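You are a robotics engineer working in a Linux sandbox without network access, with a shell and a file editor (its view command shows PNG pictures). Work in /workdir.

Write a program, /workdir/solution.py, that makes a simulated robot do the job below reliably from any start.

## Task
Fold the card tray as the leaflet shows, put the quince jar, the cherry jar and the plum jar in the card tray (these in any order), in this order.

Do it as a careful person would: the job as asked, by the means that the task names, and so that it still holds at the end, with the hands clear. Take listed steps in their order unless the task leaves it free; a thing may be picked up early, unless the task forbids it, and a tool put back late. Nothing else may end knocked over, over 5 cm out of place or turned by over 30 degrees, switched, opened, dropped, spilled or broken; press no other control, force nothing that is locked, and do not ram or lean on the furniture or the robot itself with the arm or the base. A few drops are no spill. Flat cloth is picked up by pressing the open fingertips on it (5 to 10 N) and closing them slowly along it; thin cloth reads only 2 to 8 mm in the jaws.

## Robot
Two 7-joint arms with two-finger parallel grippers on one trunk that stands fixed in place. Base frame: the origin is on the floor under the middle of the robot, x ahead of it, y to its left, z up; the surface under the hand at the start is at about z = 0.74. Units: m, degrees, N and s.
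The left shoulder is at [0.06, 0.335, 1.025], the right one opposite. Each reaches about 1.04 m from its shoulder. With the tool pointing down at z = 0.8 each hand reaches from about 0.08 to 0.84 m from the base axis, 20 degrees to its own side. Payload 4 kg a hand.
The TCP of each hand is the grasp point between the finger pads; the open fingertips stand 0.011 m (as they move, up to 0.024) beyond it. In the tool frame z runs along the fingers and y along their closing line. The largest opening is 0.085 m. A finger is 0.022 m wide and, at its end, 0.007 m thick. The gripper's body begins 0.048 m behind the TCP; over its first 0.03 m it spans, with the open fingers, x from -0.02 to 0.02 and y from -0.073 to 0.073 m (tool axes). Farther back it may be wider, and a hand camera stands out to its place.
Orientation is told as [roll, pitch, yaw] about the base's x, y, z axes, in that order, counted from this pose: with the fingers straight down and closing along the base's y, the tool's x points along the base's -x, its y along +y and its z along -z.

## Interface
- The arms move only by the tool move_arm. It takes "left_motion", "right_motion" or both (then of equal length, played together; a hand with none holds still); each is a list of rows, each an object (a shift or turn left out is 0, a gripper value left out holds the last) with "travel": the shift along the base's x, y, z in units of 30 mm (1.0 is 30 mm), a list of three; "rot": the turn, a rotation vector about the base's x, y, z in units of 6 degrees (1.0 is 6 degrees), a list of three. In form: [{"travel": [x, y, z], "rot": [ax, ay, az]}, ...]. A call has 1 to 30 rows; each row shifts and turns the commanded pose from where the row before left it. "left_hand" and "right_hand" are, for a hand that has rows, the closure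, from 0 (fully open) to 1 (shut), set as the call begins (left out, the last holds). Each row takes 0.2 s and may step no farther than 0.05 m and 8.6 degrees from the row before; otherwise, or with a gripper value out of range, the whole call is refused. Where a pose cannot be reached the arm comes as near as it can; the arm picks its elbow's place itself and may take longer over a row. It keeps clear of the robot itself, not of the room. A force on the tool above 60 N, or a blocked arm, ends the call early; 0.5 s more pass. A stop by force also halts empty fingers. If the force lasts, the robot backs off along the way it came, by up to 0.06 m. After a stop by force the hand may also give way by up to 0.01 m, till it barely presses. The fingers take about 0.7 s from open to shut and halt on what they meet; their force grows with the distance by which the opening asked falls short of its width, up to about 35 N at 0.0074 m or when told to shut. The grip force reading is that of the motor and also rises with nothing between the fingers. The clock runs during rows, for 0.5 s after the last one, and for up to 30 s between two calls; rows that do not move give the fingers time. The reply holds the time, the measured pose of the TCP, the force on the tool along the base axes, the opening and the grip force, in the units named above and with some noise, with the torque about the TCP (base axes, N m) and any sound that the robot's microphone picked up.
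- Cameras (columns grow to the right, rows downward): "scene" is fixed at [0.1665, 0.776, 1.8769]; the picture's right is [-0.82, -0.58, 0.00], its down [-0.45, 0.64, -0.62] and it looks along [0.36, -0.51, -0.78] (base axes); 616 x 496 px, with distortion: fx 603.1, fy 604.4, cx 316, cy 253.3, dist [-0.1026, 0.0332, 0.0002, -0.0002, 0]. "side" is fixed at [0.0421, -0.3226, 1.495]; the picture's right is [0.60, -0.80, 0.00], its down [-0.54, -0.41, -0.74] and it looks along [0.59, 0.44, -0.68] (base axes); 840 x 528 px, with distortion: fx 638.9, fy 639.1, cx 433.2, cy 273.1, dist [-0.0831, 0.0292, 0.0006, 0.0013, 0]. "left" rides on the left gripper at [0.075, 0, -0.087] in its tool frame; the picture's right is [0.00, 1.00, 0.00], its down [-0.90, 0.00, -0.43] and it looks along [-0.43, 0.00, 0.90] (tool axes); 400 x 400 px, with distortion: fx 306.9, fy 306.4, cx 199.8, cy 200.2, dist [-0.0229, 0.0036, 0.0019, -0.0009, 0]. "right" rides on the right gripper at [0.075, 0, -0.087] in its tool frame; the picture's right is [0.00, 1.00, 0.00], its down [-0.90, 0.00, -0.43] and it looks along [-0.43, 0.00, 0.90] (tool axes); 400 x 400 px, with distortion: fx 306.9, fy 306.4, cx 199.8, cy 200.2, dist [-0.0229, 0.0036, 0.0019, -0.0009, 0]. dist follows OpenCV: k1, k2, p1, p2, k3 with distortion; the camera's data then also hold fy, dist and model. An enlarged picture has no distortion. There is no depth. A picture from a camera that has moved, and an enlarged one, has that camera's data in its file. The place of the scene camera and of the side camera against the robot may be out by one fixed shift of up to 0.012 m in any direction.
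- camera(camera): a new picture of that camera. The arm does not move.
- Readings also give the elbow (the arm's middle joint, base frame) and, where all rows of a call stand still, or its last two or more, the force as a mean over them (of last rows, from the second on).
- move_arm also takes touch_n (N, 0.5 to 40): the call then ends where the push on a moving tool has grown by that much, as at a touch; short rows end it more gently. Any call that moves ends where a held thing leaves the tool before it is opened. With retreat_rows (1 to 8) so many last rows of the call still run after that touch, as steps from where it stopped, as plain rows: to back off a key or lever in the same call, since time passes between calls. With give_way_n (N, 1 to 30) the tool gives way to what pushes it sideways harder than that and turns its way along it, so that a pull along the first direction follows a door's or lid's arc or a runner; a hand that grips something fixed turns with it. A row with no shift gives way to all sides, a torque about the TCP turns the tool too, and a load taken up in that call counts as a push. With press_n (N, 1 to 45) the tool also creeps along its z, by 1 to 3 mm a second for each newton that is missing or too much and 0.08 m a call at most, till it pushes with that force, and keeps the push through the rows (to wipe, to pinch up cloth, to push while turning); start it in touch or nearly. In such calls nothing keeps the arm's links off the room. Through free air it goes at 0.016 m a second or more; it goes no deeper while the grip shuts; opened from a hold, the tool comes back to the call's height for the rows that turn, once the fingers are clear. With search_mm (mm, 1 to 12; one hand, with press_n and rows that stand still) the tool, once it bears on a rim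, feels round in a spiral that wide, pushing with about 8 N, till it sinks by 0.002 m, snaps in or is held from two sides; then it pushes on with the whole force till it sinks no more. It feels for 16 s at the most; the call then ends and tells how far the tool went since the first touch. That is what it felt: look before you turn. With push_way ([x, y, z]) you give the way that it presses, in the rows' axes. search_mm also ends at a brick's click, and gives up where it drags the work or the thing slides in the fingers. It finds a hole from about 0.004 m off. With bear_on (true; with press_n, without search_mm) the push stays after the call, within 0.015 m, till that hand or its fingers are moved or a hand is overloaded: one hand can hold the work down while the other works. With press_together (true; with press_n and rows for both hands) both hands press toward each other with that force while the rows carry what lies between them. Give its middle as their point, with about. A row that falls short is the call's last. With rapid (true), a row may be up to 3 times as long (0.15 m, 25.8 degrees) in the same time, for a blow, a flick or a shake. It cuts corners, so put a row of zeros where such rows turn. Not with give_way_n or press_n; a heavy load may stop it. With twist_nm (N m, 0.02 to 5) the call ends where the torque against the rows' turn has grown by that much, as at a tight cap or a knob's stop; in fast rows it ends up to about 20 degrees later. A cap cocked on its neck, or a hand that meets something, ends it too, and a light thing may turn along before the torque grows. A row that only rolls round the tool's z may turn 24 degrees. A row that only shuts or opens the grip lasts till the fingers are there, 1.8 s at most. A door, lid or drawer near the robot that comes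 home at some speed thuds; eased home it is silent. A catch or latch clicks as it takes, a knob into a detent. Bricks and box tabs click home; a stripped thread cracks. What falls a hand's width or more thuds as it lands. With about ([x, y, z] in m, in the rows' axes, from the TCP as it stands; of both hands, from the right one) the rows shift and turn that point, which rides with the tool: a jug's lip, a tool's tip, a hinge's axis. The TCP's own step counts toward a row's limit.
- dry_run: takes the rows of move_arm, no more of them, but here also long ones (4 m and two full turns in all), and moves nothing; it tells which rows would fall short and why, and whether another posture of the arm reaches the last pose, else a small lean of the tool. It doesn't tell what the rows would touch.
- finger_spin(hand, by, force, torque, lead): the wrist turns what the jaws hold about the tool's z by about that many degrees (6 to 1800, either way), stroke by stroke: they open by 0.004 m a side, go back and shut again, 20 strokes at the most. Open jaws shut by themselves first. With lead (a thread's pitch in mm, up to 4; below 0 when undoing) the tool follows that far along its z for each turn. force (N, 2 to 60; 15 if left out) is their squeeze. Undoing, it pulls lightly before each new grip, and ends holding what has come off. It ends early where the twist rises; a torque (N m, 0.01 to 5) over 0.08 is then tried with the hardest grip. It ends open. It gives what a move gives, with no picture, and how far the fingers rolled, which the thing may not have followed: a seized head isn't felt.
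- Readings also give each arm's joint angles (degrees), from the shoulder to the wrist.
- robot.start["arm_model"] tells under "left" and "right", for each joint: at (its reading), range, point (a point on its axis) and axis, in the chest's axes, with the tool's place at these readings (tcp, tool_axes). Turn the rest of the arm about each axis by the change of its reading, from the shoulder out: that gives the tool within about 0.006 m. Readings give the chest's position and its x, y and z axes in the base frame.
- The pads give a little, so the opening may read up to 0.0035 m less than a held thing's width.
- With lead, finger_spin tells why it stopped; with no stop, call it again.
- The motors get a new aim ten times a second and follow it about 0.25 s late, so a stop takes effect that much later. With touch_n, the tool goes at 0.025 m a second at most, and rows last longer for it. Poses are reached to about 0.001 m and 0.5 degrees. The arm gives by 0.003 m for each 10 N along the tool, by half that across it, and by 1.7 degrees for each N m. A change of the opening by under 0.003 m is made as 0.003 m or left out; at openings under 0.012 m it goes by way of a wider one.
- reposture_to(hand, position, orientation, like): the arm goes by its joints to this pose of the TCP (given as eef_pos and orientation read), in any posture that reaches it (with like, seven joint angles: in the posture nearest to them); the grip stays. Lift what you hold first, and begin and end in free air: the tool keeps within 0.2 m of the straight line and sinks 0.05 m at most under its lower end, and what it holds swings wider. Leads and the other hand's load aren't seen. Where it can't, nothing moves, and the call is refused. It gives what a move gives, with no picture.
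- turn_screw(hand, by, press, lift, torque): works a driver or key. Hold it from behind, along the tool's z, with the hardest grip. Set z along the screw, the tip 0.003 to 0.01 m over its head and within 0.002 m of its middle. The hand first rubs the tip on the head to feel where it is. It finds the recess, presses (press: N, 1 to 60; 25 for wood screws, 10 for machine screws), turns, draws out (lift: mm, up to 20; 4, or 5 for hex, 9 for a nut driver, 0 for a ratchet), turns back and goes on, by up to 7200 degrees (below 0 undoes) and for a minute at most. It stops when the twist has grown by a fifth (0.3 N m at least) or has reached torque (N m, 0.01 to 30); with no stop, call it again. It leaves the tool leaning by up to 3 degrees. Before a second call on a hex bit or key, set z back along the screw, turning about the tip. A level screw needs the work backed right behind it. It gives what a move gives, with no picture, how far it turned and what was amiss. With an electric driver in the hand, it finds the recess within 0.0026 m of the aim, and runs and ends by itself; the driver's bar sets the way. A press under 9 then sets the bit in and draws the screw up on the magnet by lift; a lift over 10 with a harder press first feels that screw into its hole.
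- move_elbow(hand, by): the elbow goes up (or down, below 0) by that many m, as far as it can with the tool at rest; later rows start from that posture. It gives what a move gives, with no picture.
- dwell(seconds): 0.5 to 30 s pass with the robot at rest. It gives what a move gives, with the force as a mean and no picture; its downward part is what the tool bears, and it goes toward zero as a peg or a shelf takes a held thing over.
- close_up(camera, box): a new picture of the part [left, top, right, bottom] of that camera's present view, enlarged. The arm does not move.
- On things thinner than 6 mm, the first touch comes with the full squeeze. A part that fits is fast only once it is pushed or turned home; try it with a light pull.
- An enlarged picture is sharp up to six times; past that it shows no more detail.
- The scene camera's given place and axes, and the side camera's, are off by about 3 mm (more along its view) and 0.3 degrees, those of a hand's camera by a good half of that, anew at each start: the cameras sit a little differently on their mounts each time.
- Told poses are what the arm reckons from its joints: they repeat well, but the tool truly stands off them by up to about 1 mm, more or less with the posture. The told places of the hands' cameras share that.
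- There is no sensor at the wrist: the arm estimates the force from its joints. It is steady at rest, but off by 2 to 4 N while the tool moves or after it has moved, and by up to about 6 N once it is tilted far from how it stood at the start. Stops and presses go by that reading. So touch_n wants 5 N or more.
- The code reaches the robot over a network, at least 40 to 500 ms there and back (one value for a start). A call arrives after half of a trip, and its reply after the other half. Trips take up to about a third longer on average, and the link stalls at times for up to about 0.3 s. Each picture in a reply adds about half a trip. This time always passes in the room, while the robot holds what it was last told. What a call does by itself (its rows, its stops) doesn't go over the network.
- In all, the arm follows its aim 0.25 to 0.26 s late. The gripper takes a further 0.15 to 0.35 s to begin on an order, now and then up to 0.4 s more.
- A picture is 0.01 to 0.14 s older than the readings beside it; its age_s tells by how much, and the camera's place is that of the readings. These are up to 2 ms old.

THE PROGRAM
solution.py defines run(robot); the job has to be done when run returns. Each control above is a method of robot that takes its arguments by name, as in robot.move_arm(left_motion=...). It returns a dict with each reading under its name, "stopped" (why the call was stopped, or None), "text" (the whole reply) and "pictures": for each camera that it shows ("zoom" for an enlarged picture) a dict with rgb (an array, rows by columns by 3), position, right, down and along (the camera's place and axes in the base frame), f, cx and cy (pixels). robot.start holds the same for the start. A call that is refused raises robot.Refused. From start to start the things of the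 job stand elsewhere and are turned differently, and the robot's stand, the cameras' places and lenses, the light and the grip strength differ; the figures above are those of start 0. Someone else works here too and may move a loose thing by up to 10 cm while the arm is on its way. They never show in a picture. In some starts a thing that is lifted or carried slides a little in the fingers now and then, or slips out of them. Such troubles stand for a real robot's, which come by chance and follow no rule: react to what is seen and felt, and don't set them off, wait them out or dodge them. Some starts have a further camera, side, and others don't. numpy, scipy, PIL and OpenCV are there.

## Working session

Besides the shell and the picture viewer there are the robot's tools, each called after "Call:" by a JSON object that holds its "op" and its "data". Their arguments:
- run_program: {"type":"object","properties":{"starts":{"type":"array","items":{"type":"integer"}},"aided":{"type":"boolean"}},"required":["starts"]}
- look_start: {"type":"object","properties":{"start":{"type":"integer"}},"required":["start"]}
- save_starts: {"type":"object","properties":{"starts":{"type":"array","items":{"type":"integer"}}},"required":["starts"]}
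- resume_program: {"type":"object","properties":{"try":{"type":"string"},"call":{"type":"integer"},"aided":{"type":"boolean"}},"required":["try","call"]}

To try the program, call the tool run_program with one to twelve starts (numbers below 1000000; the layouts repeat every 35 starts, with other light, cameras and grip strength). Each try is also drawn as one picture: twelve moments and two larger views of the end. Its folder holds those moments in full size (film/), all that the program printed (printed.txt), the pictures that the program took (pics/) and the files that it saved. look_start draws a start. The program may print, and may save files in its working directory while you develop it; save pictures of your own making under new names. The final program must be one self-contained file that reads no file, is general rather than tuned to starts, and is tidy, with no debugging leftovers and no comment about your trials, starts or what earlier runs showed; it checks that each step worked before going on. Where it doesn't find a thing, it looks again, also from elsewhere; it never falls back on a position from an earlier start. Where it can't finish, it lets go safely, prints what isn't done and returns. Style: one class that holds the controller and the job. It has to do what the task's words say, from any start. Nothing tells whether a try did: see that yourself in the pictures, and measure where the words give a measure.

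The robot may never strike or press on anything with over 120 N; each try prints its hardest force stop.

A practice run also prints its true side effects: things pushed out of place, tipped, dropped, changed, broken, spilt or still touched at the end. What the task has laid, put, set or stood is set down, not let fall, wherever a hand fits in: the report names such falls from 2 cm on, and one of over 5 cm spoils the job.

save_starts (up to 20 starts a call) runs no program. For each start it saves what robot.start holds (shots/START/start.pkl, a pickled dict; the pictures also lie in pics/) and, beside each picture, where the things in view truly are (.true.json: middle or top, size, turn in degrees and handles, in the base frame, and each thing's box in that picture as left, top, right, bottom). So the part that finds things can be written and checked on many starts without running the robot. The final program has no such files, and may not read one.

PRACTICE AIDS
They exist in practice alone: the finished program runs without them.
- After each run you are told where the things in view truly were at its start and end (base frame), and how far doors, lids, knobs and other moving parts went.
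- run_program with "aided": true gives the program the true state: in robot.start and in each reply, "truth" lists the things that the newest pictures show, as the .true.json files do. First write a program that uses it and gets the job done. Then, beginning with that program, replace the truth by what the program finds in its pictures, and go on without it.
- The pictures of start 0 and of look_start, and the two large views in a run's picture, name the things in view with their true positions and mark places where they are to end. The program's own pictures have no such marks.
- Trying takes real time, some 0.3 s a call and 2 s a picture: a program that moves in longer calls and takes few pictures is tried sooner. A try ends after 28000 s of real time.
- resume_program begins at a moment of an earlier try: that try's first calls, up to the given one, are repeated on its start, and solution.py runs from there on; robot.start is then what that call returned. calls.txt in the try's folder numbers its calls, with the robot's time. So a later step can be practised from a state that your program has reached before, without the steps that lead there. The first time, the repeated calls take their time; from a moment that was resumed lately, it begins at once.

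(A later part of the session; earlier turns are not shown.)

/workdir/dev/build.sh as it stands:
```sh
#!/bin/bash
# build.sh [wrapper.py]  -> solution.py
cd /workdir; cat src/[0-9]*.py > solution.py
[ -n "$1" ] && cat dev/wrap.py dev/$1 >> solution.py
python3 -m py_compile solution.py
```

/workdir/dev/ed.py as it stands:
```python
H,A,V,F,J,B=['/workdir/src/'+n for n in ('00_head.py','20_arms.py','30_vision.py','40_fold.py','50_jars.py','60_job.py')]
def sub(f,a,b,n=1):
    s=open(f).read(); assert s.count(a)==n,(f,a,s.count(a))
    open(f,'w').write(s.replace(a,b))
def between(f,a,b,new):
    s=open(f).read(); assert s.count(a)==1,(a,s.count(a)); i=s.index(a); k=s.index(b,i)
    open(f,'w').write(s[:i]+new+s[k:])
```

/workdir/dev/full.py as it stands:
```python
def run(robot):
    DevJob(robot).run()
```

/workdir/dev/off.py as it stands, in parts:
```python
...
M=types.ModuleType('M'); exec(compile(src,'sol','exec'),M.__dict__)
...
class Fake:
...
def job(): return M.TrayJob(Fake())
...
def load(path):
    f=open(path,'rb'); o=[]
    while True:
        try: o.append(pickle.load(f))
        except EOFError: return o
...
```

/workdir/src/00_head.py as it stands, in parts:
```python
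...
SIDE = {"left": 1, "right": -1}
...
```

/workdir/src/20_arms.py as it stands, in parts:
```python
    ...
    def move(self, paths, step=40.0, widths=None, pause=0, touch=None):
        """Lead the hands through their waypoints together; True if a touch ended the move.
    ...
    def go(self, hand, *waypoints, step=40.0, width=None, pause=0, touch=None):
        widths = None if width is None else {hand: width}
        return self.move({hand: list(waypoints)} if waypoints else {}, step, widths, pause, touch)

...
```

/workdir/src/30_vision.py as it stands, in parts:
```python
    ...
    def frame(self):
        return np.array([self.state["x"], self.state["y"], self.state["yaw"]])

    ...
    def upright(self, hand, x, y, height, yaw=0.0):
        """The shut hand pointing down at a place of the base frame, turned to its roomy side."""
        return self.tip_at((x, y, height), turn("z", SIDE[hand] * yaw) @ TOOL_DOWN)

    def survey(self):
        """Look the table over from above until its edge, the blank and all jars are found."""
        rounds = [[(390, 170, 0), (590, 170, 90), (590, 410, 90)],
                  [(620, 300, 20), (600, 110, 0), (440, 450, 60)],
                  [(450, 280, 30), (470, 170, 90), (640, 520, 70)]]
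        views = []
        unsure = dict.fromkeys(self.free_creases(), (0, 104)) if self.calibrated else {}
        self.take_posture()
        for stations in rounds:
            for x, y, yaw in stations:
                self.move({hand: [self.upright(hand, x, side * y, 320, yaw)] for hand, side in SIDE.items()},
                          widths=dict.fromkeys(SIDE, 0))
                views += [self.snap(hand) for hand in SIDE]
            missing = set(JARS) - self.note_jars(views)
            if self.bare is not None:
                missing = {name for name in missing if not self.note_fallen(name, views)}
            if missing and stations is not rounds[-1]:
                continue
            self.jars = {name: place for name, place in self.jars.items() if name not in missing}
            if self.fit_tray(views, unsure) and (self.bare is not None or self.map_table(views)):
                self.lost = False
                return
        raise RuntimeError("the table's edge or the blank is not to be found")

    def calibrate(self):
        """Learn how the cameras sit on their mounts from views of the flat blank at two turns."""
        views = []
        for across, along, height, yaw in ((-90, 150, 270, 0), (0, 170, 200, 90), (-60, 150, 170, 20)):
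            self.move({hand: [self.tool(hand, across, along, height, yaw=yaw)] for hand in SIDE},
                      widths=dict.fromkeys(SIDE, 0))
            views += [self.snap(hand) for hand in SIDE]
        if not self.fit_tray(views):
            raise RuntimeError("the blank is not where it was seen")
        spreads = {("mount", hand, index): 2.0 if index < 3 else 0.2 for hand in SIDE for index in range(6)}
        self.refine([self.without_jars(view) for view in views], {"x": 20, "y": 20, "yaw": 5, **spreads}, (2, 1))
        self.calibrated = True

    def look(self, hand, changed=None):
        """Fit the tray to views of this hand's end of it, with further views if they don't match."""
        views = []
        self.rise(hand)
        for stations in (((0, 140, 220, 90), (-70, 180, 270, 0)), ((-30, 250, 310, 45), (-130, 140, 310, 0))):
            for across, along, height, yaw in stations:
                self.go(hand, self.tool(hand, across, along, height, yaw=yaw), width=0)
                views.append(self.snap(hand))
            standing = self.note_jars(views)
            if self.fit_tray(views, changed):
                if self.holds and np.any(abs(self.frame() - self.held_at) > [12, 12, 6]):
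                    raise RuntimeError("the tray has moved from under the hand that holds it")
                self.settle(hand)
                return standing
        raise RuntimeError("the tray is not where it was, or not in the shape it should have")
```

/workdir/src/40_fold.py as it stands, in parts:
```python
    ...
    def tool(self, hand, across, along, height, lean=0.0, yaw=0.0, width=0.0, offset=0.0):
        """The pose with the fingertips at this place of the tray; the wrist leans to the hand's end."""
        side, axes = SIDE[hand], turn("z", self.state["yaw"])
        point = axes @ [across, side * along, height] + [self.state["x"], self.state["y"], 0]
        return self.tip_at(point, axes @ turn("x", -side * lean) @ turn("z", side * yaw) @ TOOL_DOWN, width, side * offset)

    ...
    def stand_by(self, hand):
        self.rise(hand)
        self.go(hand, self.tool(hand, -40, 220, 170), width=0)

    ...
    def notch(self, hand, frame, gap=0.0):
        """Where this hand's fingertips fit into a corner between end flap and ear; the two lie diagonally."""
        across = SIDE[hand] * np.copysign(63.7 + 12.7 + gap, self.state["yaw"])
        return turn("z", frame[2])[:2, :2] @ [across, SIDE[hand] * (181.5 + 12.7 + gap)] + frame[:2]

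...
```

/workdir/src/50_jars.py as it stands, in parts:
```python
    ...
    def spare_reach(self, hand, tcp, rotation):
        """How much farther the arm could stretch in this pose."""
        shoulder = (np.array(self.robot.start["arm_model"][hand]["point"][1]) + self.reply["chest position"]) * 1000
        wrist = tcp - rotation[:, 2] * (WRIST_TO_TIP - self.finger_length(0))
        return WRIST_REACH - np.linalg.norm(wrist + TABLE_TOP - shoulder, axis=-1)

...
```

Call:
{"op": "run_program", "data": {"starts": [37,42,49,50,51,52], "aided": false}}

```text
start 37: the program ran to its end; ended at 806 s after 406 calls; force stops 0; side effects: none; picture: runs/065_start37/film.png
truly, at the start (base frame, m): card tray middle [0.681, 0.056, 0.741], turned -85.0 degrees; quince jar middle [0.56, 0.27, 0.776], turned 3.0 degrees; card tray inside top [0.684, 0.057, 0.743], turned -85.0 degrees; cherry jar middle [0.683, -0.369, 0.776], turned -121.0 degrees; plum jar middle [0.585, -0.349, 0.776], turned -165.0 degrees; card tray left front ear middle [0.572, 0.198, 0.741], turned to 0.0 degrees (shut 90.0, open 0.0); card tray right front ear middle [0.597, -0.101, 0.741], turned to 0.0 degrees (shut 90.0, open 0.0); card tray left outer wall middle [0.668, 0.211, 0.741], turned to 0.0 degrees (shut 90.0, open 0.0); card tray front wall middle [0.583, 0.048, 0.741], turned to 0.0 degrees (shut 90.0, open 0.0); card tray left wall top middle [0.665, 0.246, 0.741], turned to 0.0 degrees (shut 90.0, open 0.0); card tray left inner wall middle [0.662, 0.28, 0.741], turned to 0.0 degrees (shut 90.0, open 0.0); card tray right inner wall middle [0.699, -0.167, 0.741], turned to 0.0 degrees (shut 90.0, open 0.0); card tray right wall top middle [0.696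, -0.133, 0.741], turned to 0.0 degrees (shut 90.0, open 0.0); card tray right outer wall middle [0.693, -0.098, 0.741], turned to 0.0 degrees (shut 90.0, open 0.0); card tray left back ear middle [0.765, 0.214, 0.741], turned to 0.0 degrees (shut 90.0, open 0.0); card tray back wall middle [0.778, 0.065, 0.741], turned to 0.0 degrees (shut 90.0, open 0.0)
truly, at the end (base frame, m): card tray middle [0.573, 0.068, 0.741], turned -89.0 degrees; quince jar middle [0.573, 0.139, 0.779], turned 34.0 degrees; card tray inside top [0.577, 0.068, 0.743], turned -89.0 degrees; cherry jar middle [0.575, -0.002, 0.779], turned -147.0 degrees; plum jar middle [0.574, 0.07, 0.779], turned 166.0 degrees; card tray right wall top middle [0.575, -0.053, 0.804], turned to 93.7 degrees (shut 90.0, open 0.0); card tray left wall top middle [0.57, 0.188, 0.804], turned to 94.0 degrees (shut 90.0, open 0.0); card tray right front ear middle [0.539, -0.053, 0.772], turned to 89.6 degrees (shut 90.0, open 0.0); card tray left front ear middle [0.534, 0.187, 0.772], turned to 89.6 degrees (shut 90.0, open 0.0); card tray right outer wall middle [0.575, -0.056, 0.773], turned to 89.6 degrees (shut 90.0, open 0.0); card tray left outer wall middle [0.57, 0.191, 0.773], turned to 89.6 degrees (shut 90.0, open 0.0); card tray right inner wall middle [0.575, -0.049, 0.773], turned to 85.6 degrees (shut 90.0, open 0.0); card tray left inner wall middle [0.57, 0.184, 0.773], turned to 85.3 degrees (shut 90.0, open 0.0); card tray right back ear middle [0.612, -0.052, 0.771], turned to 89.6 degrees (shut 90.0, open 0.0); card tray left back ear middle [0.606, 0.189, 0.771], turned to 89.6 degrees (shut 90.0, open 0.0); card tray front wall middle [0.506, 0.066, 0.773], turned to 90.1 degrees (shut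 90.0, open 0.0)
truly, parts that move: card tray left front ear turns from 90 (shut) to 0 (open) degrees: 0 at the start, 0 to 129.2 on the way, 89.6 at the end; card tray right front ear turns from 90 (shut) to 0 (open) degrees: 0 at the start, 0 to 129.9 on the way, 89.6 at the end; card tray left outer wall turns from 90 (shut) to 0 (open) degrees: 0 at the start, 0 to 91.7 on the way, 89.6 at the end; card tray front wall turns from 90 (shut) to 0 (open) degrees: 0 at the start, 0 to 134 on the way, 90.1 at the end; card tray left wall top turns from 90 (shut) to 0 (open) degrees: 0 at the start, -0.1 to 98.4 on the way, 94 at the end; card tray left inner wall turns from 90 (shut) to 0 (open) degrees: 0 at the start, 0 to 109.8 on the way, 85.3 at the end; card tray right inner wall turns from 90 (shut) to 0 (open) degrees: 0 at the start, 0 to 107.5 on the way, 85.6 at the end; card tray right wall top turns from 90 (shut) to 0 (open) degrees: 0 at the start, -0.2 to 98.7 on the way, 93.7 at the end
Could not put the cherry jar in the tray: the cherry jar is not where it was

start 42: the program ran to its end; ended at 737 s after 372 calls; force stops 0; side effects: none; picture: runs/065_start42/film.png
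truly, at the start (base frame, m): card tray middle [0.433, -0.097, 0.741], turned 89.0 degrees; quince jar middle [0.501, 0.393, 0.776], turned -75.0 degrees; card tray inside top [0.429, -0.097, 0.743], turned 89.0 degrees; cherry jar middle [0.608, -0.292, 0.776], turned -135.0 degrees; plum jar middle [0.564, -0.56, 0.776], turned -146.0 degrees; card tray left wall top middle [0.43, -0.287, 0.741], turned to 0.0 degrees (shut 90.0, open 0.0); card tray left inner wall middle [0.43, -0.321, 0.741], turned to 0.0 degrees (shut 90.0, open 0.0); card tray left outer wall middle [0.431, -0.252, 0.741], turned to 0.0 degrees (shut 90.0, open 0.0); card tray left front ear middle [0.528, -0.248, 0.741], turned to 0.0 degrees (shut 90.0, open 0.0); card tray left back ear middle [0.334, -0.246, 0.741], turned to 0.0 degrees (shut 90.0, open 0.0); card tray right inner wall middle [0.435, 0.127, 0.741], turned to 0.0 degrees (shut 90.0, open 0.0); card tray right wall top middle [0.435, 0.093, 0.741], turned to 0.0 degrees (shut 90.0, open 0.0); card tray right outer wall middle [0.434, 0.058, 0.741], turned to 0.0 degrees (shut 90.0, open 0.0); card tray right front ear middle [0.531, 0.052, 0.741], turned to 0.0 degrees (shut 90.0, open 0.0); card tray right back ear middle [0.338, 0.054, 0.741], turned to 0.0 degrees (shut 90.0, open 0.0); card tray front wall middle [0.531, -0.098, 0.741], turned to 0.0 degrees (shut 90.0, open 0.0)
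truly, at the end (base frame, m): card tray middle [0.415, 0.066, 0.741], turned 90.0 degrees; quince jar middle [0.417, 0.135, 0.779], turned -45.0 degrees; card tray inside top [0.411, 0.066, 0.743], turned 90.0 degrees; cherry jar middle [0.418, 0.069, 0.779], turned -165.0 degrees; plum jar middle [0.417, -0.004, 0.779], turned -175.0 degrees; card tray right wall top middle [0.416, 0.186, 0.804], turned to 94.8 degrees (shut 90.0, open 0.0); card tray left wall top middle [0.415, -0.054, 0.804], turned to 94.7 degrees (shut 90.0, open 0.0); card tray right back ear middle [0.379, 0.186, 0.772], turned to 89.6 degrees (shut 90.0, open 0.0); card tray left back ear middle [0.378, -0.054, 0.772], turned to 89.6 degrees (shut 90.0, open 0.0); card tray right outer wall middle [0.416, 0.19, 0.773], turned to 89.6 degrees (shut 90.0, open 0.0); card tray left outer wall middle [0.415, -0.057, 0.773], turned to 89.6 degrees (shut 90.0, open 0.0); card tray right inner wall middle [0.416, 0.182, 0.773], turned to 84.6 degrees (shut 90.0, open 0.0); card tray left inner wall middle [0.415, -0.05, 0.773], turned to 84.6 degrees (shut 90.0, open 0.0); card tray left front ear middle [0.451, -0.054, 0.772], turned to 89.6 degrees (shut 90.0, open 0.0); card tray right front ear middle [0.452, 0.186, 0.772], turned to 89.6 degrees (shut 90.0, open 0.0); card tray back wall middle [0.348, 0.066, 0.773], turned to 89.4 degrees (shut 90.0, open 0.0)
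truly, parts that move: card tray left wall top turns from 90 (shut) to 0 (open) degrees: 0 at the start, -0.2 to 98.2 on the way, 94.7 at the end; card tray left inner wall turns from 90 (shut) to 0 (open) degrees: 0 at the start, 0 to 103.1 on the way, 84.6 at the end; card tray left outer wall turns from 90 (shut) to 0 (open) degrees: 0 at the start, 0 to 90.4 on the way, 89.6 at the end; card tray left front ear turns from 90 (shut) to 0 (open) degrees: 0 at the start, -0.1 to 131.2 on the way, 89.6 at the end; card tray left back ear turns from 90 (shut) to 0 (open) degrees: 0 at the start, -0.6 to 128 on the way, 89.6 at the end; card tray right inner wall turns from 90 (shut) to 0 (open) degrees: 0 at the start, 0 to 106.6 on the way, 84.6 at the end; card tray right wall top turns from 90 (shut) to 0 (open) degrees: 0 at the start, -0.5 to 98.1 on the way, 94.8 at the end; card tray right outer wall turns from 90 (shut) to 0 (open) degrees: 0 at the start, 0 to 91.4 on the way, 89.6 at the end

start 49: the program ran to its end; ended at 1760 s after 679 calls; force stops 0; side effects: none; picture: runs/065_start49/film.png
truly, at the start (base frame, m): card tray middle [0.657, 0.016, 0.741], turned 96.0 degrees; quince jar middle [0.601, 0.426, 0.776], turned 69.0 degrees; card tray inside top [0.653, 0.016, 0.743], turned 96.0 degrees; cherry jar middle [0.496, -0.256, 0.776], turned -39.0 degrees; plum jar middle [0.583, -0.45, 0.776], turned 144.0 degrees; card tray right back ear middle [0.546, 0.156, 0.741], turned to 0.0 degrees (shut 90.0, open 0.0); card tray right wall top middle [0.638, 0.205, 0.741], turned to 0.0 degrees (shut 90.0, open 0.0); card tray right outer wall middle [0.642, 0.17, 0.741], turned to 0.0 degrees (shut 90.0, open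 0.0); card tray right inner wall middle [0.635, 0.239, 0.741], turned to 0.0 degrees (shut 90.0, open 0.0); card tray back wall middle [0.56, 0.006, 0.741], turned to 0.0 degrees (shut 90.0, open 0.0); card tray left back ear middle [0.576, -0.143, 0.741], turned to 0.0 degrees (shut 90.0, open 0.0); card tray right front ear middle [0.738, 0.175, 0.741], turned to 0.0 degrees (shut 90.0, open 0.0); card tray left inner wall middle [0.68, -0.207, 0.741], turned to 0.0 degrees (shut 90.0, open 0.0); card tray left wall top middle [0.676, -0.173, 0.741], turned to 0.0 degrees (shut 90.0, open 0.0); card tray left outer wall middle [0.673, -0.138, 0.741], turned to 0.0 degrees (shut 90.0, open 0.0); card tray front wall middle [0.755, 0.026, 0.741], turned to 0.0 degrees (shut 90.0, open 0.0)
truly, at the end (base frame, m): card tray middle [0.506, 0.146, 0.741], turned 86.0 degrees; quince jar middle [0.631, 0.456, 0.776], turned 69.0 degrees; card tray inside top [0.502, 0.146, 0.743], turned 86.0 degrees; cherry jar middle [0.498, -0.362, 0.776], turned -39.0 degrees; plum jar middle [0.583, -0.45, 0.776], turned 144.0 degrees; card tray right wall top middle [0.517, 0.292, 0.803], turned to 36.6 degrees (shut 90.0, open 0.0); card tray left inner wall middle [0.49, -0.069, 0.778], turned to 25.5 degrees (shut 90.0, open 0.0); card tray right inner wall middle [0.515, 0.261, 0.809], turned to 71.5 degrees (shut 90.0, open 0.0); card tray left back ear middle [0.45, 0.018, 0.777], turned to 67.4 degrees (shut 90.0, open 0.0); card tray left wall top middle [0.492, -0.042, 0.757], turned to 0.9 degrees (shut 90.0, open 0.0); card tray right back ear middle [0.471, 0.268, 0.778], turned to 92.2 degrees (shut 90.0, open 0.0); card tray right outer wall middle [0.516, 0.281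, 0.771], turned to 67.2 degrees (shut 90.0, open 0.0); card tray left front ear middle [0.544, 0.008, 0.777], turned to 60.8 degrees (shut 90.0, open 0.0); card tray left outer wall middle [0.495, -0.008, 0.749], turned to 13.5 degrees (shut 90.0, open 0.0); card tray right front ear middle [0.559, 0.261, 0.778], turned to 91.8 degrees (shut 90.0, open 0.0); card tray back wall middle [0.433, 0.151, 0.772], turned to 76.9 degrees (shut 90.0, open 0.0)
truly, parts that move: card tray right back ear turns from 90 (shut) to 0 (open) degrees: 0 at the start, 0 to 155.2 on the way, 92.2 at the end; card tray right wall top turns from 90 (shut) to 0 (open) degrees: 0 at the start, 0 to 84.5 on the way, 36.6 at the end; card tray right outer wall turns from 90 (shut) to 0 (open) degrees: 0 at the start, 0 to 116.8 on the way, 67.2 at the end; card tray right inner wall turns from 90 (shut) to 0 (open) degrees: 0 at the start, 0 to 121 on the way, 71.5 at the end; card tray back wall turns from 90 (shut) to 0 (open) degrees: 0 at the start, 0 to 133.6 on the way, 76.9 at the end; card tray left back ear turns from 90 (shut) to 0 (open) degrees: 0 at the start, 0 to 130.1 on the way, 67.4 at the end; card tray right front ear turns from 90 (shut) to 0 (open) degrees: 0 at the start, -0.2 to 155.3 on the way, 91.8 at the end; card tray left inner wall turns from 90 (shut) to 0 (open) degrees: 0 at the start, 0 to 53.2 on the way, 25.5 at the end
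Could not roll and lock the left end: the left end has sprung open
Could not fold the left ears in: the tray has moved from under the hand that holds it
Could not raise the long walls: the tray has moved from under the hand that holds it
Could not raise the long walls: the tray has moved from under the hand that holds it
Could not roll and lock the left end: the tray is not where it was, or not in the shape it should have
Could not roll and lock the left end: the tray is not where it was, or not in the shape it should have
Could not raise the right end wall: the tray has moved from under the hand that holds it
Could not raise the right end wall: something is in the way of the hand that is to hold the card
Could not raise the right end wall: something is in the way of the hand that is to hold the card
Could not raise the right end wall: something is in the way of the hand that is to hold the card
Could not raise the right end wall: something is in the way of the hand that is to hold the card
Not done, nor anything after it: raise the right end wall

start 50: the program ran to its end; ended at 793 s after 403 calls; force stops 0; side effects: none; picture: runs/065_start50/film.png
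truly, at the start (base frame, m): card tray middle [0.538, -0.032, 0.741], turned -115.0 degrees; quince jar middle [0.563, 0.27, 0.776], turned 52.0 degrees; card tray inside top [0.542, -0.033, 0.743], turned -115.0 degrees; cherry jar middle [0.371, -0.285, 0.776], turned 103.0 degrees; plum jar middle [0.727, -0.324, 0.776], turned 29.0 degrees; card tray right inner wall middle [0.444, -0.235, 0.741], turned to 0.0 degrees (shut 90.0, open 0.0); card tray right wall top middle [0.458, -0.204, 0.741], turned to 0.0 degrees (shut 90.0, open 0.0); card tray right outer wall middle [0.473, -0.172, 0.741], turned to 0.0 degrees (shut 90.0, open 0.0); card tray right back ear middle [0.563, -0.208, 0.741], turned to 0.0 degrees (shut 90.0, open 0.0); card tray left front ear middle [0.513, 0.145, 0.741], turned to 0.0 degrees (shut 90.0, open 0.0); card tray front wall middle [0.449, 0.01, 0.741], turned to 0.0 degrees (shut 90.0, open 0.0); card tray right front ear middle [0.387, -0.127, 0.741], turned to 0.0 degrees (shut 90.0, open 0.0); card tray left outer wall middle [0.603, 0.109, 0.741], turned to 0.0 degrees (shut 90.0, open 0.0); card tray left wall top middle [0.618, 0.141, 0.741], turned to 0.0 degrees (shut 90.0, open 0.0); card tray left inner wall middle [0.632, 0.172, 0.741], turned to 0.0 degrees (shut 90.0, open 0.0); card tray back wall middle [0.627, -0.073, 0.741], turned to 0.0 degrees (shut 90.0, open 0.0)
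truly, at the end (base frame, m): card tray middle [0.424, 0.068, 0.741], turned -92.0 degrees; quince jar middle [0.425, 0.137, 0.779], turned 80.0 degrees; card tray inside top [0.428, 0.068, 0.743], turned -92.0 degrees; cherry jar middle [0.423, -0.001, 0.779], turned 75.0 degrees; plum jar middle [0.423, 0.068, 0.779], turned -3.0 degrees; card tray left wall top middle [0.428, 0.188, 0.804], turned to 94.7 degrees (shut 90.0, open 0.0); card tray right wall top middle [0.42, -0.052, 0.804], turned to 92.0 degrees (shut 90.0, open 0.0); card tray left front ear middle [0.391, 0.189, 0.772], turned to 89.6 degrees (shut 90.0, open 0.0); card tray left outer wall middle [0.428, 0.191, 0.773], turned to 89.6 degrees (shut 90.0, open 0.0); card tray right front ear middle [0.383, -0.051, 0.772], turned to 89.6 degrees (shut 90.0, open 0.0); card tray right outer wall middle [0.419, -0.055, 0.773], turned to 89.6 degrees (shut 90.0, open 0.0); card tray left inner wall middle [0.428, 0.184, 0.773], turned to 84.6 degrees (shut 90.0, open 0.0); card tray right inner wall middle [0.42, -0.048, 0.773], turned to 87.4 degrees (shut 90.0, open 0.0); card tray left back ear middle [0.464, 0.187, 0.771], turned to 89.6 degrees (shut 90.0, open 0.0); card tray right back ear middle [0.456, -0.053, 0.771], turned to 89.6 degrees (shut 90.0, open 0.0); card tray front wall middle [0.357, 0.07, 0.773], turned to 90.2 degrees (shut 90.0, open 0.0)
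truly, parts that move: card tray right inner wall turns from 90 (shut) to 0 (open) degrees: 0 at the start, 0 to 109 on the way, 87.4 at the end; card tray right wall top turns from 90 (shut) to 0 (open) degrees: 0 at the start, 0 to 98.5 on the way, 92 at the end; card tray right outer wall turns from 90 (shut) to 0 (open) degrees: 0 at the start, 0 to 90.4 on the way, 89.6 at the end; card tray right back ear turns from 90 (shut) to 0 (open) degrees: 0 at the start, -1.3 to 129.9 on the way, 89.6 at the end; card tray left front ear turns from 90 (shut) to 0 (open) degrees: 0 at the start, 0 to 129.7 on the way, 89.6 at the end; card tray front wall turns from 90 (shut) to 0 (open) degrees: 0 at the start, 0 to 133.6 on the way, 90.2 at the end; card tray right front ear turns from 90 (shut) to 0 (open) degrees: 0 at the start, 0 to 127.8 on the way, 89.6 at the end; card tray left outer wall turns from 90 (shut) to 0 (open) degrees: 0 at the start, 0 to 91.9 on the way, 89.6 at the end

start 51: the program ran to its end; ended at 924 s after 426 calls; force stops 0; side effects: none; picture: runs/065_start51/film.png
truly, at the start (base frame, m): card tray middle [0.624, 0.091, 0.741], turned -108.0 degrees; quince jar middle [0.462, 0.132, 0.776], turned 154.0 degrees; card tray inside top [0.628, 0.09, 0.743], turned -108.0 degrees; cherry jar middle [0.721, -0.268, 0.776], turned 83.0 degrees; plum jar middle [0.524, -0.277, 0.776], turned 58.0 degrees; card tray front wall middle [0.531, 0.122, 0.741], turned to 0.0 degrees (shut 90.0, open 0.0); card tray left front ear middle [0.579, 0.264, 0.741], turned to 0.0 degrees (shut 90.0, open 0.0); card tray left outer wall middle [0.672, 0.239, 0.741], turned to 0.0 degrees (shut 90.0, open 0.0); card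 tray right inner wall middle [0.554, -0.122, 0.741], turned to 0.0 degrees (shut 90.0, open 0.0); card tray left wall top middle [0.683, 0.272, 0.741], turned to 0.0 degrees (shut 90.0, open 0.0); card tray left inner wall middle [0.694, 0.305, 0.741], turned to 0.0 degrees (shut 90.0, open 0.0); card tray right wall top middle [0.565, -0.089, 0.741], turned to 0.0 degrees (shut 90.0, open 0.0); card tray right front ear middle [0.485, -0.021, 0.741], turned to 0.0 degrees (shut 90.0, open 0.0); card tray right outer wall middle [0.576, -0.056, 0.741], turned to 0.0 degrees (shut 90.0, open 0.0); card tray back wall middle [0.717, 0.061, 0.741], turned to 0.0 degrees (shut 90.0, open 0.0); card tray left back ear middle [0.762, 0.204, 0.741], turned to 0.0 degrees (shut 90.0, open 0.0)
truly, at the end (base frame, m): card tray middle [0.521, 0.068, 0.741], turned -91.0 degrees; quince jar middle [0.523, 0.137, 0.779], turned -177.0 degrees; card tray inside top [0.525, 0.068, 0.743], turned -91.0 degrees; cherry jar middle [0.521, 0.072, 0.779], turned 48.0 degrees; plum jar middle [0.522, -0.003, 0.779], turned 27.0 degrees; card tray left wall top middle [0.523, 0.189, 0.804], turned to 93.8 degrees (shut 90.0, open 0.0); card tray right wall top middle [0.518, -0.052, 0.804], turned to 93.9 degrees (shut 90.0, open 0.0); card tray left front ear middle [0.487, 0.189, 0.772], turned to 89.6 degrees (shut 90.0, open 0.0); card tray left outer wall middle [0.523, 0.192, 0.773], turned to 89.6 degrees (shut 90.0, open 0.0); card tray right front ear middle [0.482, -0.051, 0.772], turned to 89.6 degrees (shut 90.0, open 0.0); card tray right outer wall middle [0.518, -0.055, 0.773], turned to 89.6 degrees (shut 90.0, open 0.0); card tray left inner wall middle [0.523,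 0.185, 0.773], turned to 85.6 degrees (shut 90.0, open 0.0); card tray right inner wall middle [0.518, -0.048, 0.773], turned to 85.5 degrees (shut 90.0, open 0.0); card tray left back ear middle [0.56, 0.188, 0.771], turned to 89.6 degrees (shut 90.0, open 0.0); card tray right back ear middle [0.555, -0.052, 0.771], turned to 89.6 degrees (shut 90.0, open 0.0); card tray front wall middle [0.454, 0.07, 0.773], turned to 89.9 degrees (shut 90.0, open 0.0)
truly, parts that move: card tray front wall turns from 90 (shut) to 0 (open) degrees: 0 at the start, 0 to 134.4 on the way, 89.9 at the end; card tray left front ear turns from 90 (shut) to 0 (open) degrees: 0 at the start, -0.4 to 129.7 on the way, 89.6 at the end; card tray left outer wall turns from 90 (shut) to 0 (open) degrees: 0 at the start, 0 to 91.6 on the way, 89.6 at the end; card tray right inner wall turns from 90 (shut) to 0 (open) degrees: 0 at the start, 0 to 109.2 on the way, 85.5 at the end; card tray left wall top turns from 90 (shut) to 0 (open) degrees: 0 at the start, 0 to 98.6 on the way, 93.8 at the end; card tray left inner wall turns from 90 (shut) to 0 (open) degrees: 0 at the start, 0 to 109.9 on the way, 85.6 at the end; card tray right wall top turns from 90 (shut) to 0 (open) degrees: 0 at the start, 0 to 99.3 on the way, 93.9 at the end; card tray right front ear turns from 90 (shut) to 0 (open) degrees: 0 at the start, -0.4 to 127 on the way, 89.6 at the end
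Could not put the quince jar in the tray: the quince jar is not where it was

start 52: the program ran to its end; ended at 163 s after 103 calls; force stops 0; side effects: none; picture: runs/065_start52/film.png
truly, at the start (base frame, m): card tray middle [0.629, 0.146, 0.741], turned -128.0 degrees; quince jar middle [0.559, 0.477, 0.776], turned 71.0 degrees; card tray inside top [0.632, 0.143, 0.743], turned -128.0 degrees; cherry jar middle [0.58, -0.426, 0.776], turned -31.0 degrees; plum jar middle [0.688, -0.263, 0.776], turned 3.0 degrees; card tray right front ear middle [0.461, 0.086, 0.741], turned to 0.0 degrees (shut 90.0, open 0.0); card tray front wall middle [0.551, 0.206, 0.741], turned to 0.0 degrees (shut 90.0, open 0.0); card tray right inner wall middle [0.492, -0.032, 0.741], turned to 0.0 degrees (shut 90.0, open 0.0); card tray right wall top middle [0.513, -0.005, 0.741], turned to 0.0 degrees (shut 90.0, open 0.0); card tray right outer wall middle [0.535, 0.023, 0.741], turned to 0.0 degrees (shut 90.0, open 0.0); card tray right back ear middle [0.614, -0.032, 0.741], turned to 0.0 degrees (shut 90.0, open 0.0); card tray left front ear middle [0.644, 0.323, 0.741], turned to 0.0 degrees (shut 90.0, open 0.0)
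truly, at the end (base frame, m): card tray middle [0.629, 0.146, 0.741], turned -128.0 degrees; quince jar middle [0.559, 0.477, 0.776], turned 71.0 degrees; card tray inside top [0.632, 0.143, 0.743], turned -128.0 degrees; cherry jar middle [0.58, -0.426, 0.776], turned -31.0 degrees; plum jar middle [0.688, -0.263, 0.776], turned 3.0 degrees; card tray right inner wall middle [0.492, -0.032, 0.741], turned to 0.0 degrees (shut 90.0, open 0.0); card tray right wall top middle [0.513, -0.005, 0.741], turned to 0.0 degrees (shut 90.0, open 0.0); card tray right outer wall middle [0.535, 0.023, 0.741], turned to 0.0 degrees (shut 90.0, open 0.0); card tray right front ear middle [0.461, 0.086, 0.741], turned to 0.0 degrees (shut 90.0, open 0.0); card tray left inner wall middle [0.766, 0.323, 0.741], turned to 0.0 degrees (shut 90.0, open 0.0); card tray left wall top middle [0.745, 0.296, 0.741], turned to 0.0 degrees (shut 90.0, open 0.0); card tray left front ear middle [0.644, 0.323, 0.741], turned to 0.0 degrees (shut 90.0, open 0.0); card tray left outer wall middle [0.724, 0.269, 0.741], turned to 0.0 degrees (shut 90.0, open 0.0); card tray right back ear middle [0.614, -0.032, 0.741], turned to 0.0 degrees (shut 90.0, open 0.0); card tray left back ear middle [0.797, 0.205, 0.741], turned to 0.0 degrees (shut 90.0, open 0.0); card tray front wall middle [0.551, 0.206, 0.741], turned to 0.0 degrees (shut 90.0, open 0.0)
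truly, parts that move: card tray right front ear turns from 90 (shut) to 0 (open) degrees: 0 at the start, 0 to 0 on the way, 0 at the end; card tray front wall turns from 90 (shut) to 0 (open) degrees: 0 at the start, 0 to 0 on the way, 0 at the end; card tray right inner wall turns from 90 (shut) to 0 (open) degrees: 0 at the start, 0 to 0 on the way, 0 at the end; card tray right wall top turns from 90 (shut) to 0 (open) degrees: 0 at the start, 0 to 0 on the way, 0 at the end; card tray right outer wall turns from 90 (shut) to 0 (open) degrees: 0 at the start, 0 to 0 on the way, 0 at the end; card tray right back ear turns from 90 (shut) to 0 (open) degrees: 0 at the start, 0 to 0 on the way, 0 at the end; card tray left front ear turns from 90 (shut) to 0 (open) degrees: 0 at the start, 0 to 0 on the way, 0 at the end; card tray left outer wall turns from 90 (shut) to 0 (open) degrees: 0 at the start, 0 to 0 on the way, 0 at the end
Could not slide the blank into place: the left hand fell short of a pose
Could not draw a hand back: the left hand fell short of a pose
Could not slide the blank into place: the left hand fell short of a pose
Could not draw a hand back: the left hand fell short of a pose
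Could not slide the blank into place: the left hand fell short of a pose
Could not draw a hand back: the left hand fell short of a pose
Could not slide the blank into place: the left hand fell short of a pose
Could not draw a hand back: the left hand fell short of a pose
Could not slide the blank into place: the left hand fell short of a pose
Could not draw a hand back: the left hand fell short of a pose
Could not slide the blank into place: the left hand fell short of a pose
Could not draw a hand back: the left hand fell short of a pose
Not done, nor anything after it: slide the blank into place
Could not draw a hand back: the left hand fell short of a pose
```

View /workdir/runs/065_start49/film.png

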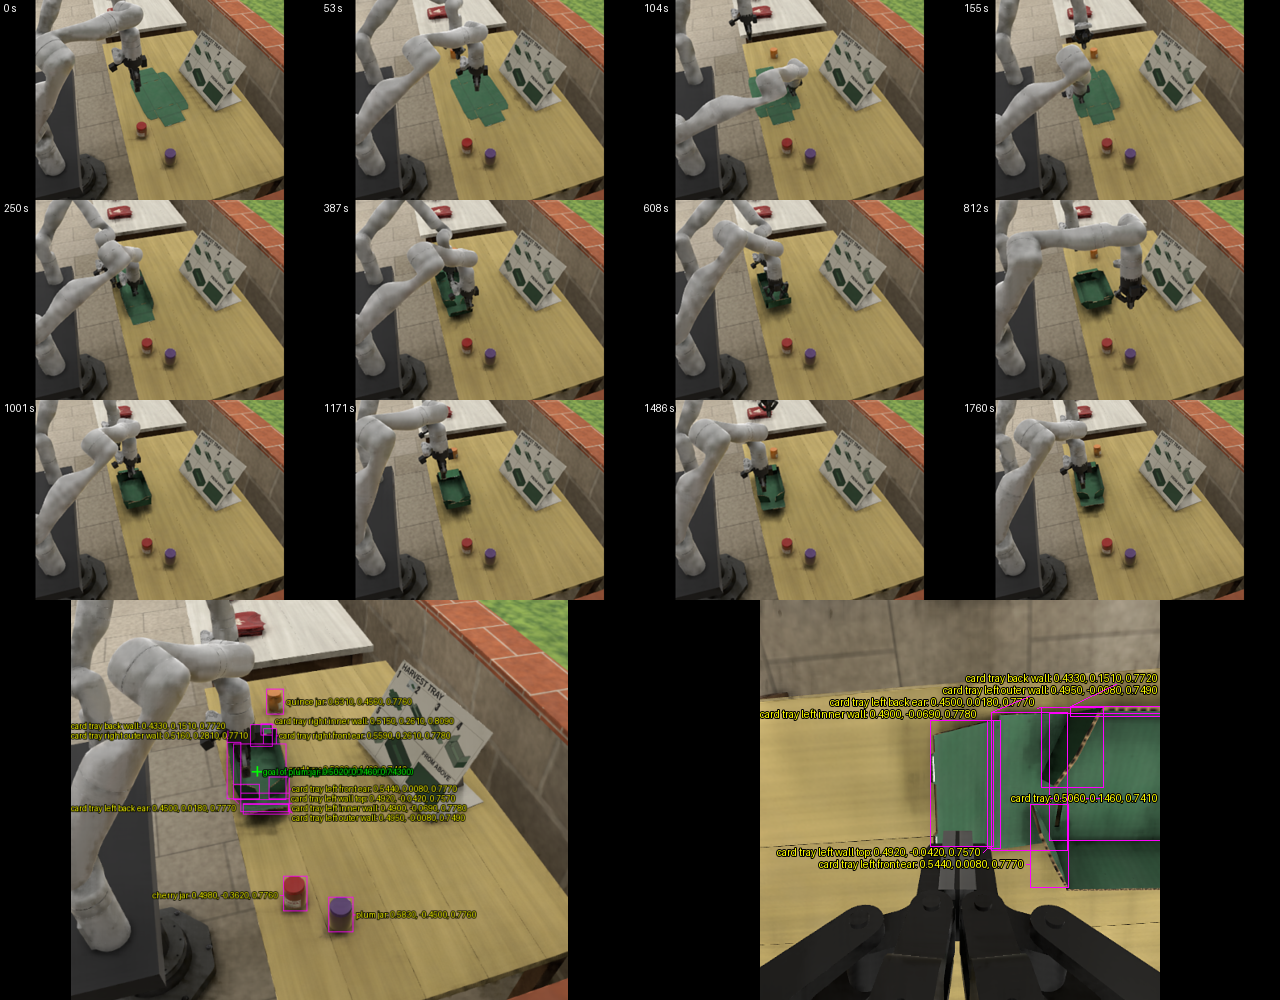

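```bash
cd /workdir; ls runs/065_start49 runs/065_start49/pics | head -30; sed -n 1,40p runs/065_start52/calls.txt | cut -c1-200; dev/build.sh full.py
```

```text
runs/065_start49:
calls.txt
film
film.png
pics
printed.txt
solution.py

runs/065_start49/pics:
000_left.json
000_left.png
000_right.json
000_right.png
000_scene.json
000_scene.png
000_side.json
000_side.png
005_left.json
005_left.png
006_right.json
006_right.png
008_left.json
008_left.png
009_right.json
009_right.png
012_left.json
012_left.png
013_right.json
013_right.png
017_right.json
1 2.1 s reposture_to
2 4.8 s reposture_to
3 6.6 s move_arm
4 6.6 s camera
5 6.7 s camera
6 9.7 s move_arm
7 9.8 s camera
8 9.9 s camera
9 12.4 s move_arm
10 12.5 s camera
11 12.6 s camera
12 18.6 s move_arm
13 19.4 s move_arm
14 20.7 s move_arm
15 21.9 s move_arm
16 24.4 s reposture_to
17 28.8 s reposture_to
18 31.3 s move_arm
19 31.3 s camera
20 31.4 s camera
21 34.8 s move_arm
22 34.8 s camera
23 34.9 s camera
24 37.5 s move_arm
25 37.5 s camera
26 37.6 s camera
27 43.3 s move_arm
28 44.0 s move_arm
29 45.4 s move_arm
30 46.7 s move_arm
31 49.2 s reposture_to
32 53.5 s reposture_to
33 55.4 s move_arm
34 55.5 s camera
35 55.6 s camera
36 58.6 s move_arm
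37 58.7 s camera
38 58.8 s camera
39 61.3 s move_arm
40 61.4 s camera
```

```bash
cd /workdir && python3 - <<'P'
import sys; sys.path.insert(0,'dev')
from ed import *
sub(V,'''    def survey(self):''','''    def within_reach(self, hand, pose):
        """This pose, drawn back toward the robot as far as the arm's reach demands."""
        position, rotation = pose
        for _ in range(40):
            if self.spare_reach(hand, position, rotation) < 12:
                position = position - [5, 0, 0]
        return position, rotation

    def survey(self):''')
sub(V,'''            self.move({hand: [self.tool(hand, across, along, height, yaw=yaw)] for hand in SIDE},
                      widths=dict.fromkeys(SIDE, 0))''','''            self.move({hand: [self.within_reach(hand, self.tool(hand, across, along, height, yaw=yaw))] for hand in SIDE},
                      widths=dict.fromkeys(SIDE, 0))''')
sub(V,'''                self.go(hand, self.tool(hand, across, along, height, yaw=yaw), width=0)''','''                self.go(hand, self.within_reach(hand, self.tool(hand, across, along, height, yaw=yaw)), width=0)''')
sub(F,'''        self.go(hand, self.tool(hand, -40, 220, 170), width=0)''','''        self.go(hand, self.within_reach(hand, self.tool(hand, -40, 220, 170)), width=0)''')
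P
dev/build.sh; ls shots | tr '\n' ' '; ls shots/0 shots/0/pics; cat dev/off.py | head -40
```

```text
0 1 10 11 12 13 14 15 16 17 18 19 2 20 21 22 23 24 25 26 27 28 29 3 30 31 32 33 34 4 5 6 7 8 9 shots/0:
pics
start.pkl

shots/0/pics:
000_left.json
000_left.png
000_left.true.json
000_right.json
000_right.png
000_right.true.json
000_scene.json
000_scene.png
000_scene.true.json
000_side.json
000_side.png
000_side.true.json
"""offline helpers: replay fits"""
import sys,glob,pickle,types,time,numpy as np
src=''.join(open(f).read() for f in sorted(glob.glob('/workdir/src/[0-9]*.py')))
M=types.ModuleType('M'); exec(compile(src,'sol','exec'),M.__dict__)
np.set_printoptions(precision=1,suppress=True,linewidth=220)
ORDER=[('wall',-1),('wall',1),('ear','left',-1),('ear','left',1),('ear','right',-1),('ear','right',1),('outer','left'),('top','left'),('inner','left'),('outer','right'),('top','right'),('inner','right')]
ABB=dict(zip(ORDER,'NW FW LNE LFE RNE RFE LO LT LI RO RT RI'.split()))
START=pickle.load(open('/workdir/shots/0/start.pkl','rb'))
class Fake:
    start=START
    def camera(s,camera): return {'pictures':{camera:s.p},'text':''}
def job(): return M.TrayJob(Fake())
def views(j,shots):
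    o=[]
    for h,p in shots: j.robot.p=p; o.append(j.snap(h))
    return o
def load(path):
    f=open(path,'rb'); o=[]
    while True:
        try: o.append(pickle.load(f))
        except EOFError: return o
def fits(run): return [(d.split('/')[-2],)+r for d in sorted(glob.glob(f'/workdir/runs/{run}*/')) if glob.glob(d+'fits.pkl') for r in load(d+'fits.pkl')]
def err(st,T):
    if not T: return ' '.join(f"{ABB[k]}={st[k]:.0f}" for k in ORDER if abs(st[k])>1)
    return f"err({st['x']-T['x']:.1f},{st['y']-T['y']:.1f},{st['yaw']-T['yaw']:.1f}) "+' '.join(f"{ABB[k]}={st[k]:.0f}/{T[k]:.0f}" for k in ORDER if k in T and abs(T[k]-st[k])>3.5)
def overlay(j,vs,shots,path):
    import cv2
    ims=[]
    for v,(h,p) in zip(vs,shots):
        d=j.draw(v,j.state,j.visible_strips(v,j.state),1)
        a=np.dstack([v['card']*v['known'],d*v['known'],0.4*(1-v['known'])])*255
        ims.append(np.vstack([np.asarray(p['rgb']),a.astype(np.uint8)]))
    cv2.imwrite(path,np.hstack(ims)[...,::-1])
```

```bash
cd /workdir && cat > dev/reach.py <<'P'
import sys,json,glob,pickle; sys.path.insert(0,'dev')
from off import *
for s in range(35):
    T={}
    for f in glob.glob(f'shots/{s}/pics/*.true.json'):
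        t=json.load(open(f)); t=t['things'] if isinstance(t,dict) else t
        T.update({x['name']:x for x in t})
    Fake.start=pickle.load(open(f'shots/{s}/start.pkl','rb')); j=job()
    if 'card tray' not in T: print(s,'no tray'); continue
    t=T['card tray']; j.state.update(x=t['centre'][0]*1000,y=t['centre'][1]*1000,yaw=t['yaw']%180-90)
    cal=[min(j.spare_reach(h,*j.tool(h,a,b,c,yaw=y)) for h in M.SIDE) for a,b,c,y in ((-90, 150, 270, 0), (0, 170, 200, 90), (-60, 150, 170, 20),(-40,220,170,0))]
    sl=[min(j.spare_reach(h,*j.upright(h,*j.notch(h,j.frame(),6),z,45)) for h in M.SIDE) for z in (150,0)]
    ja={n:np.array(T[n+' jar']['centre'][:2])*1000 for n in M.JARS if n+' jar' in T}
    jr=[j.spare_reach('left' if p[1]>35 else 'right',np.r_[p,148],M.TOOL_DOWN) for p in ja.values()]
    print(s,j.frame().round(),np.round(cal),np.round(sl),np.round(jr),*[p.round() for p in ja.values()])
P
python3 dev/reach.py | sed 's/\. / /g; s/\.\]/]/g; s/  */ /g'; dev/build.sh full.py
```

```text
0 [611 -13 29] [62 9 78 42] [ 92 123] [117 -70 -19] [620 437] [ 808 -190] [ 768 -283]
1 [614 -18 -25] [62 9 77 48] [ 98 129] [151 124 -2] [593 339] [ 619 -319] [ 749 -300]
2 [681 56 5] [36 -9 50 48] [-5 21] [179 61 156] [560 270] [ 683 -369] [ 585 -349]
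3 [ 646 -155 12] [43 29 66 79] [ 3 30] [186 134 4] [518 135] [ 581 -517] [ 737 -451]
4 [650 -44 -8] [62 17 78 72] [30 58] [121 195 -23] [625 313] [ 544 -328] [ 769 -277]
5 [536 52 -31] [128 80 150 110] [161 196] [ 76 93 257] [668 397] [ 650 -385] [ 477 -305]
6 [530 -79 -5] [145 116 171 178] [140 174] [316 346 77] [368 153] [ 365 -442] [ 649 -503]
7 [433 -97 -1] [200 191 236 258] [219 259] [236 138 136] [501 393] [ 608 -292] [ 564 -560]
8 [487 26 28] [152 107 175 148] [198 236] [155 298 95] [588 311] [ 413 -214] [ 647 -387]
9 [622 92 -18] [ 91 41 111 78] [64 94] [ 65 244 124] [669 456] [ 490 -270] [ 621 -299]
10 [ 519 -106 0] [145 125 173 191] [ 88 119] [261 328 132] [461 215] [ 374 -470] [ 590 -494]
11 [547 136 -6] [114 101 142 170] [ 72 102] [266 227 297] [464 390] [ 504 -244] [ 418 -217]
12 [ 580 -169 -15] [52 10 68 68] [109 141] [247 3 134] [474 207] [ 749 -393] [ 606 -431]
13 [592 -7 10] [119 75 139 126] [ 87 118] [200 138 246] [536 417] [ 605 -337] [ 489 -294]
14 [657 16 6] [67 21 83 75] [14 42] [136 233 146] [601 426] [ 496 -256] [ 583 -450]
15 [538 -32 -25] [120 72 140 115] [164 200] [177 350 20] [563 270] [ 371 -285] [ 727 -324]
16 [624 91 -18] [ 89 39 108 76] [61 91] [227 24 212] [463 132] [ 721 -268] [ 524 -277]
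17 [629 146 -38] [40 -9 59 4] [53 82] [165 155 55] [559 477] [ 580 -426] [ 688 -263]
18 [648 -31 -5] [74 31 91 88] [19 47] [167 172 -27] [578 332] [ 559 -427] [ 774 -288]
19 [586 -79 -12] [ 92 49 110 105] [108 140] [127 220 22] [617 379] [ 496 -471] [ 723 -289]
20 [498 80 -8] [174 167 208 229] [141 174] [184 215 236] [540 473] [ 515 -421] [ 500 -311]
21 [527 -89 -4] [143 116 169 179] [136 169] [169 106 118] [575 307] [ 637 -321] [ 597 -507]
22 [522 69 -3] [161 142 191 209] [106 138] [310 74 322] [422 354] [ 668 -264] [ 407 -317]
23 [656 12 21] [ 38 -17 51 25] [69 99] [191 114 190] [546 403] [ 628 -395] [ 549 -291]
24 [559 48 -2] [145 119 171 183] [ 77 107] [173 183 58] [567 389] [ 555 -275] [ 689 -302]
25 [557 31 -24] [123 75 144 113] [158 194] [193 305 39] [543 408] [ 425 -315] [ 707 -336]
26 [596 107 -31] [ 88 38 108 61] [112 144] [ 162 -117 150] [542 541] [ 847 -142] [ 589 -257]
27 [526 61 3] [155 128 182 190] [134 167] [ 55 55 167] [686 431] [ 686 -250] [ 566 -241]
28 [559 42 29] [ 90 39 107 78] [128 161] [157 246 136] [584 355] [ 469 -196] [ 608 -315]
29 [548 -50 -15] [127 85 148 137] [152 186] [279 275 177] [458 337] [ 457 -360] [ 550 -450]
30 [471 98 -29] [174 149 219 178] [226 266] [149 311 124] [584 428] [ 404 -224] [ 603 -192]
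31 [604 78 -14] [109 67 135 109] [ 70 100] [290 256 180] [441 361] [ 473 -253] [ 562 -347]
32 [598 -19 10] [116 71 136 121] [ 79 110] [201 186 255] [537 407] [ 550 -390] [ 447 -497]
33 [496 -53 -14] [166 130 192 186] [195 233] [274 155 147] [463 364] [ 573 -447] [ 594 -331]
34 [531 -76 29] [138 91 161 121] [172 208] [ 99 263 104] [645 267] [ 470 -332] [ 638 -367]
```

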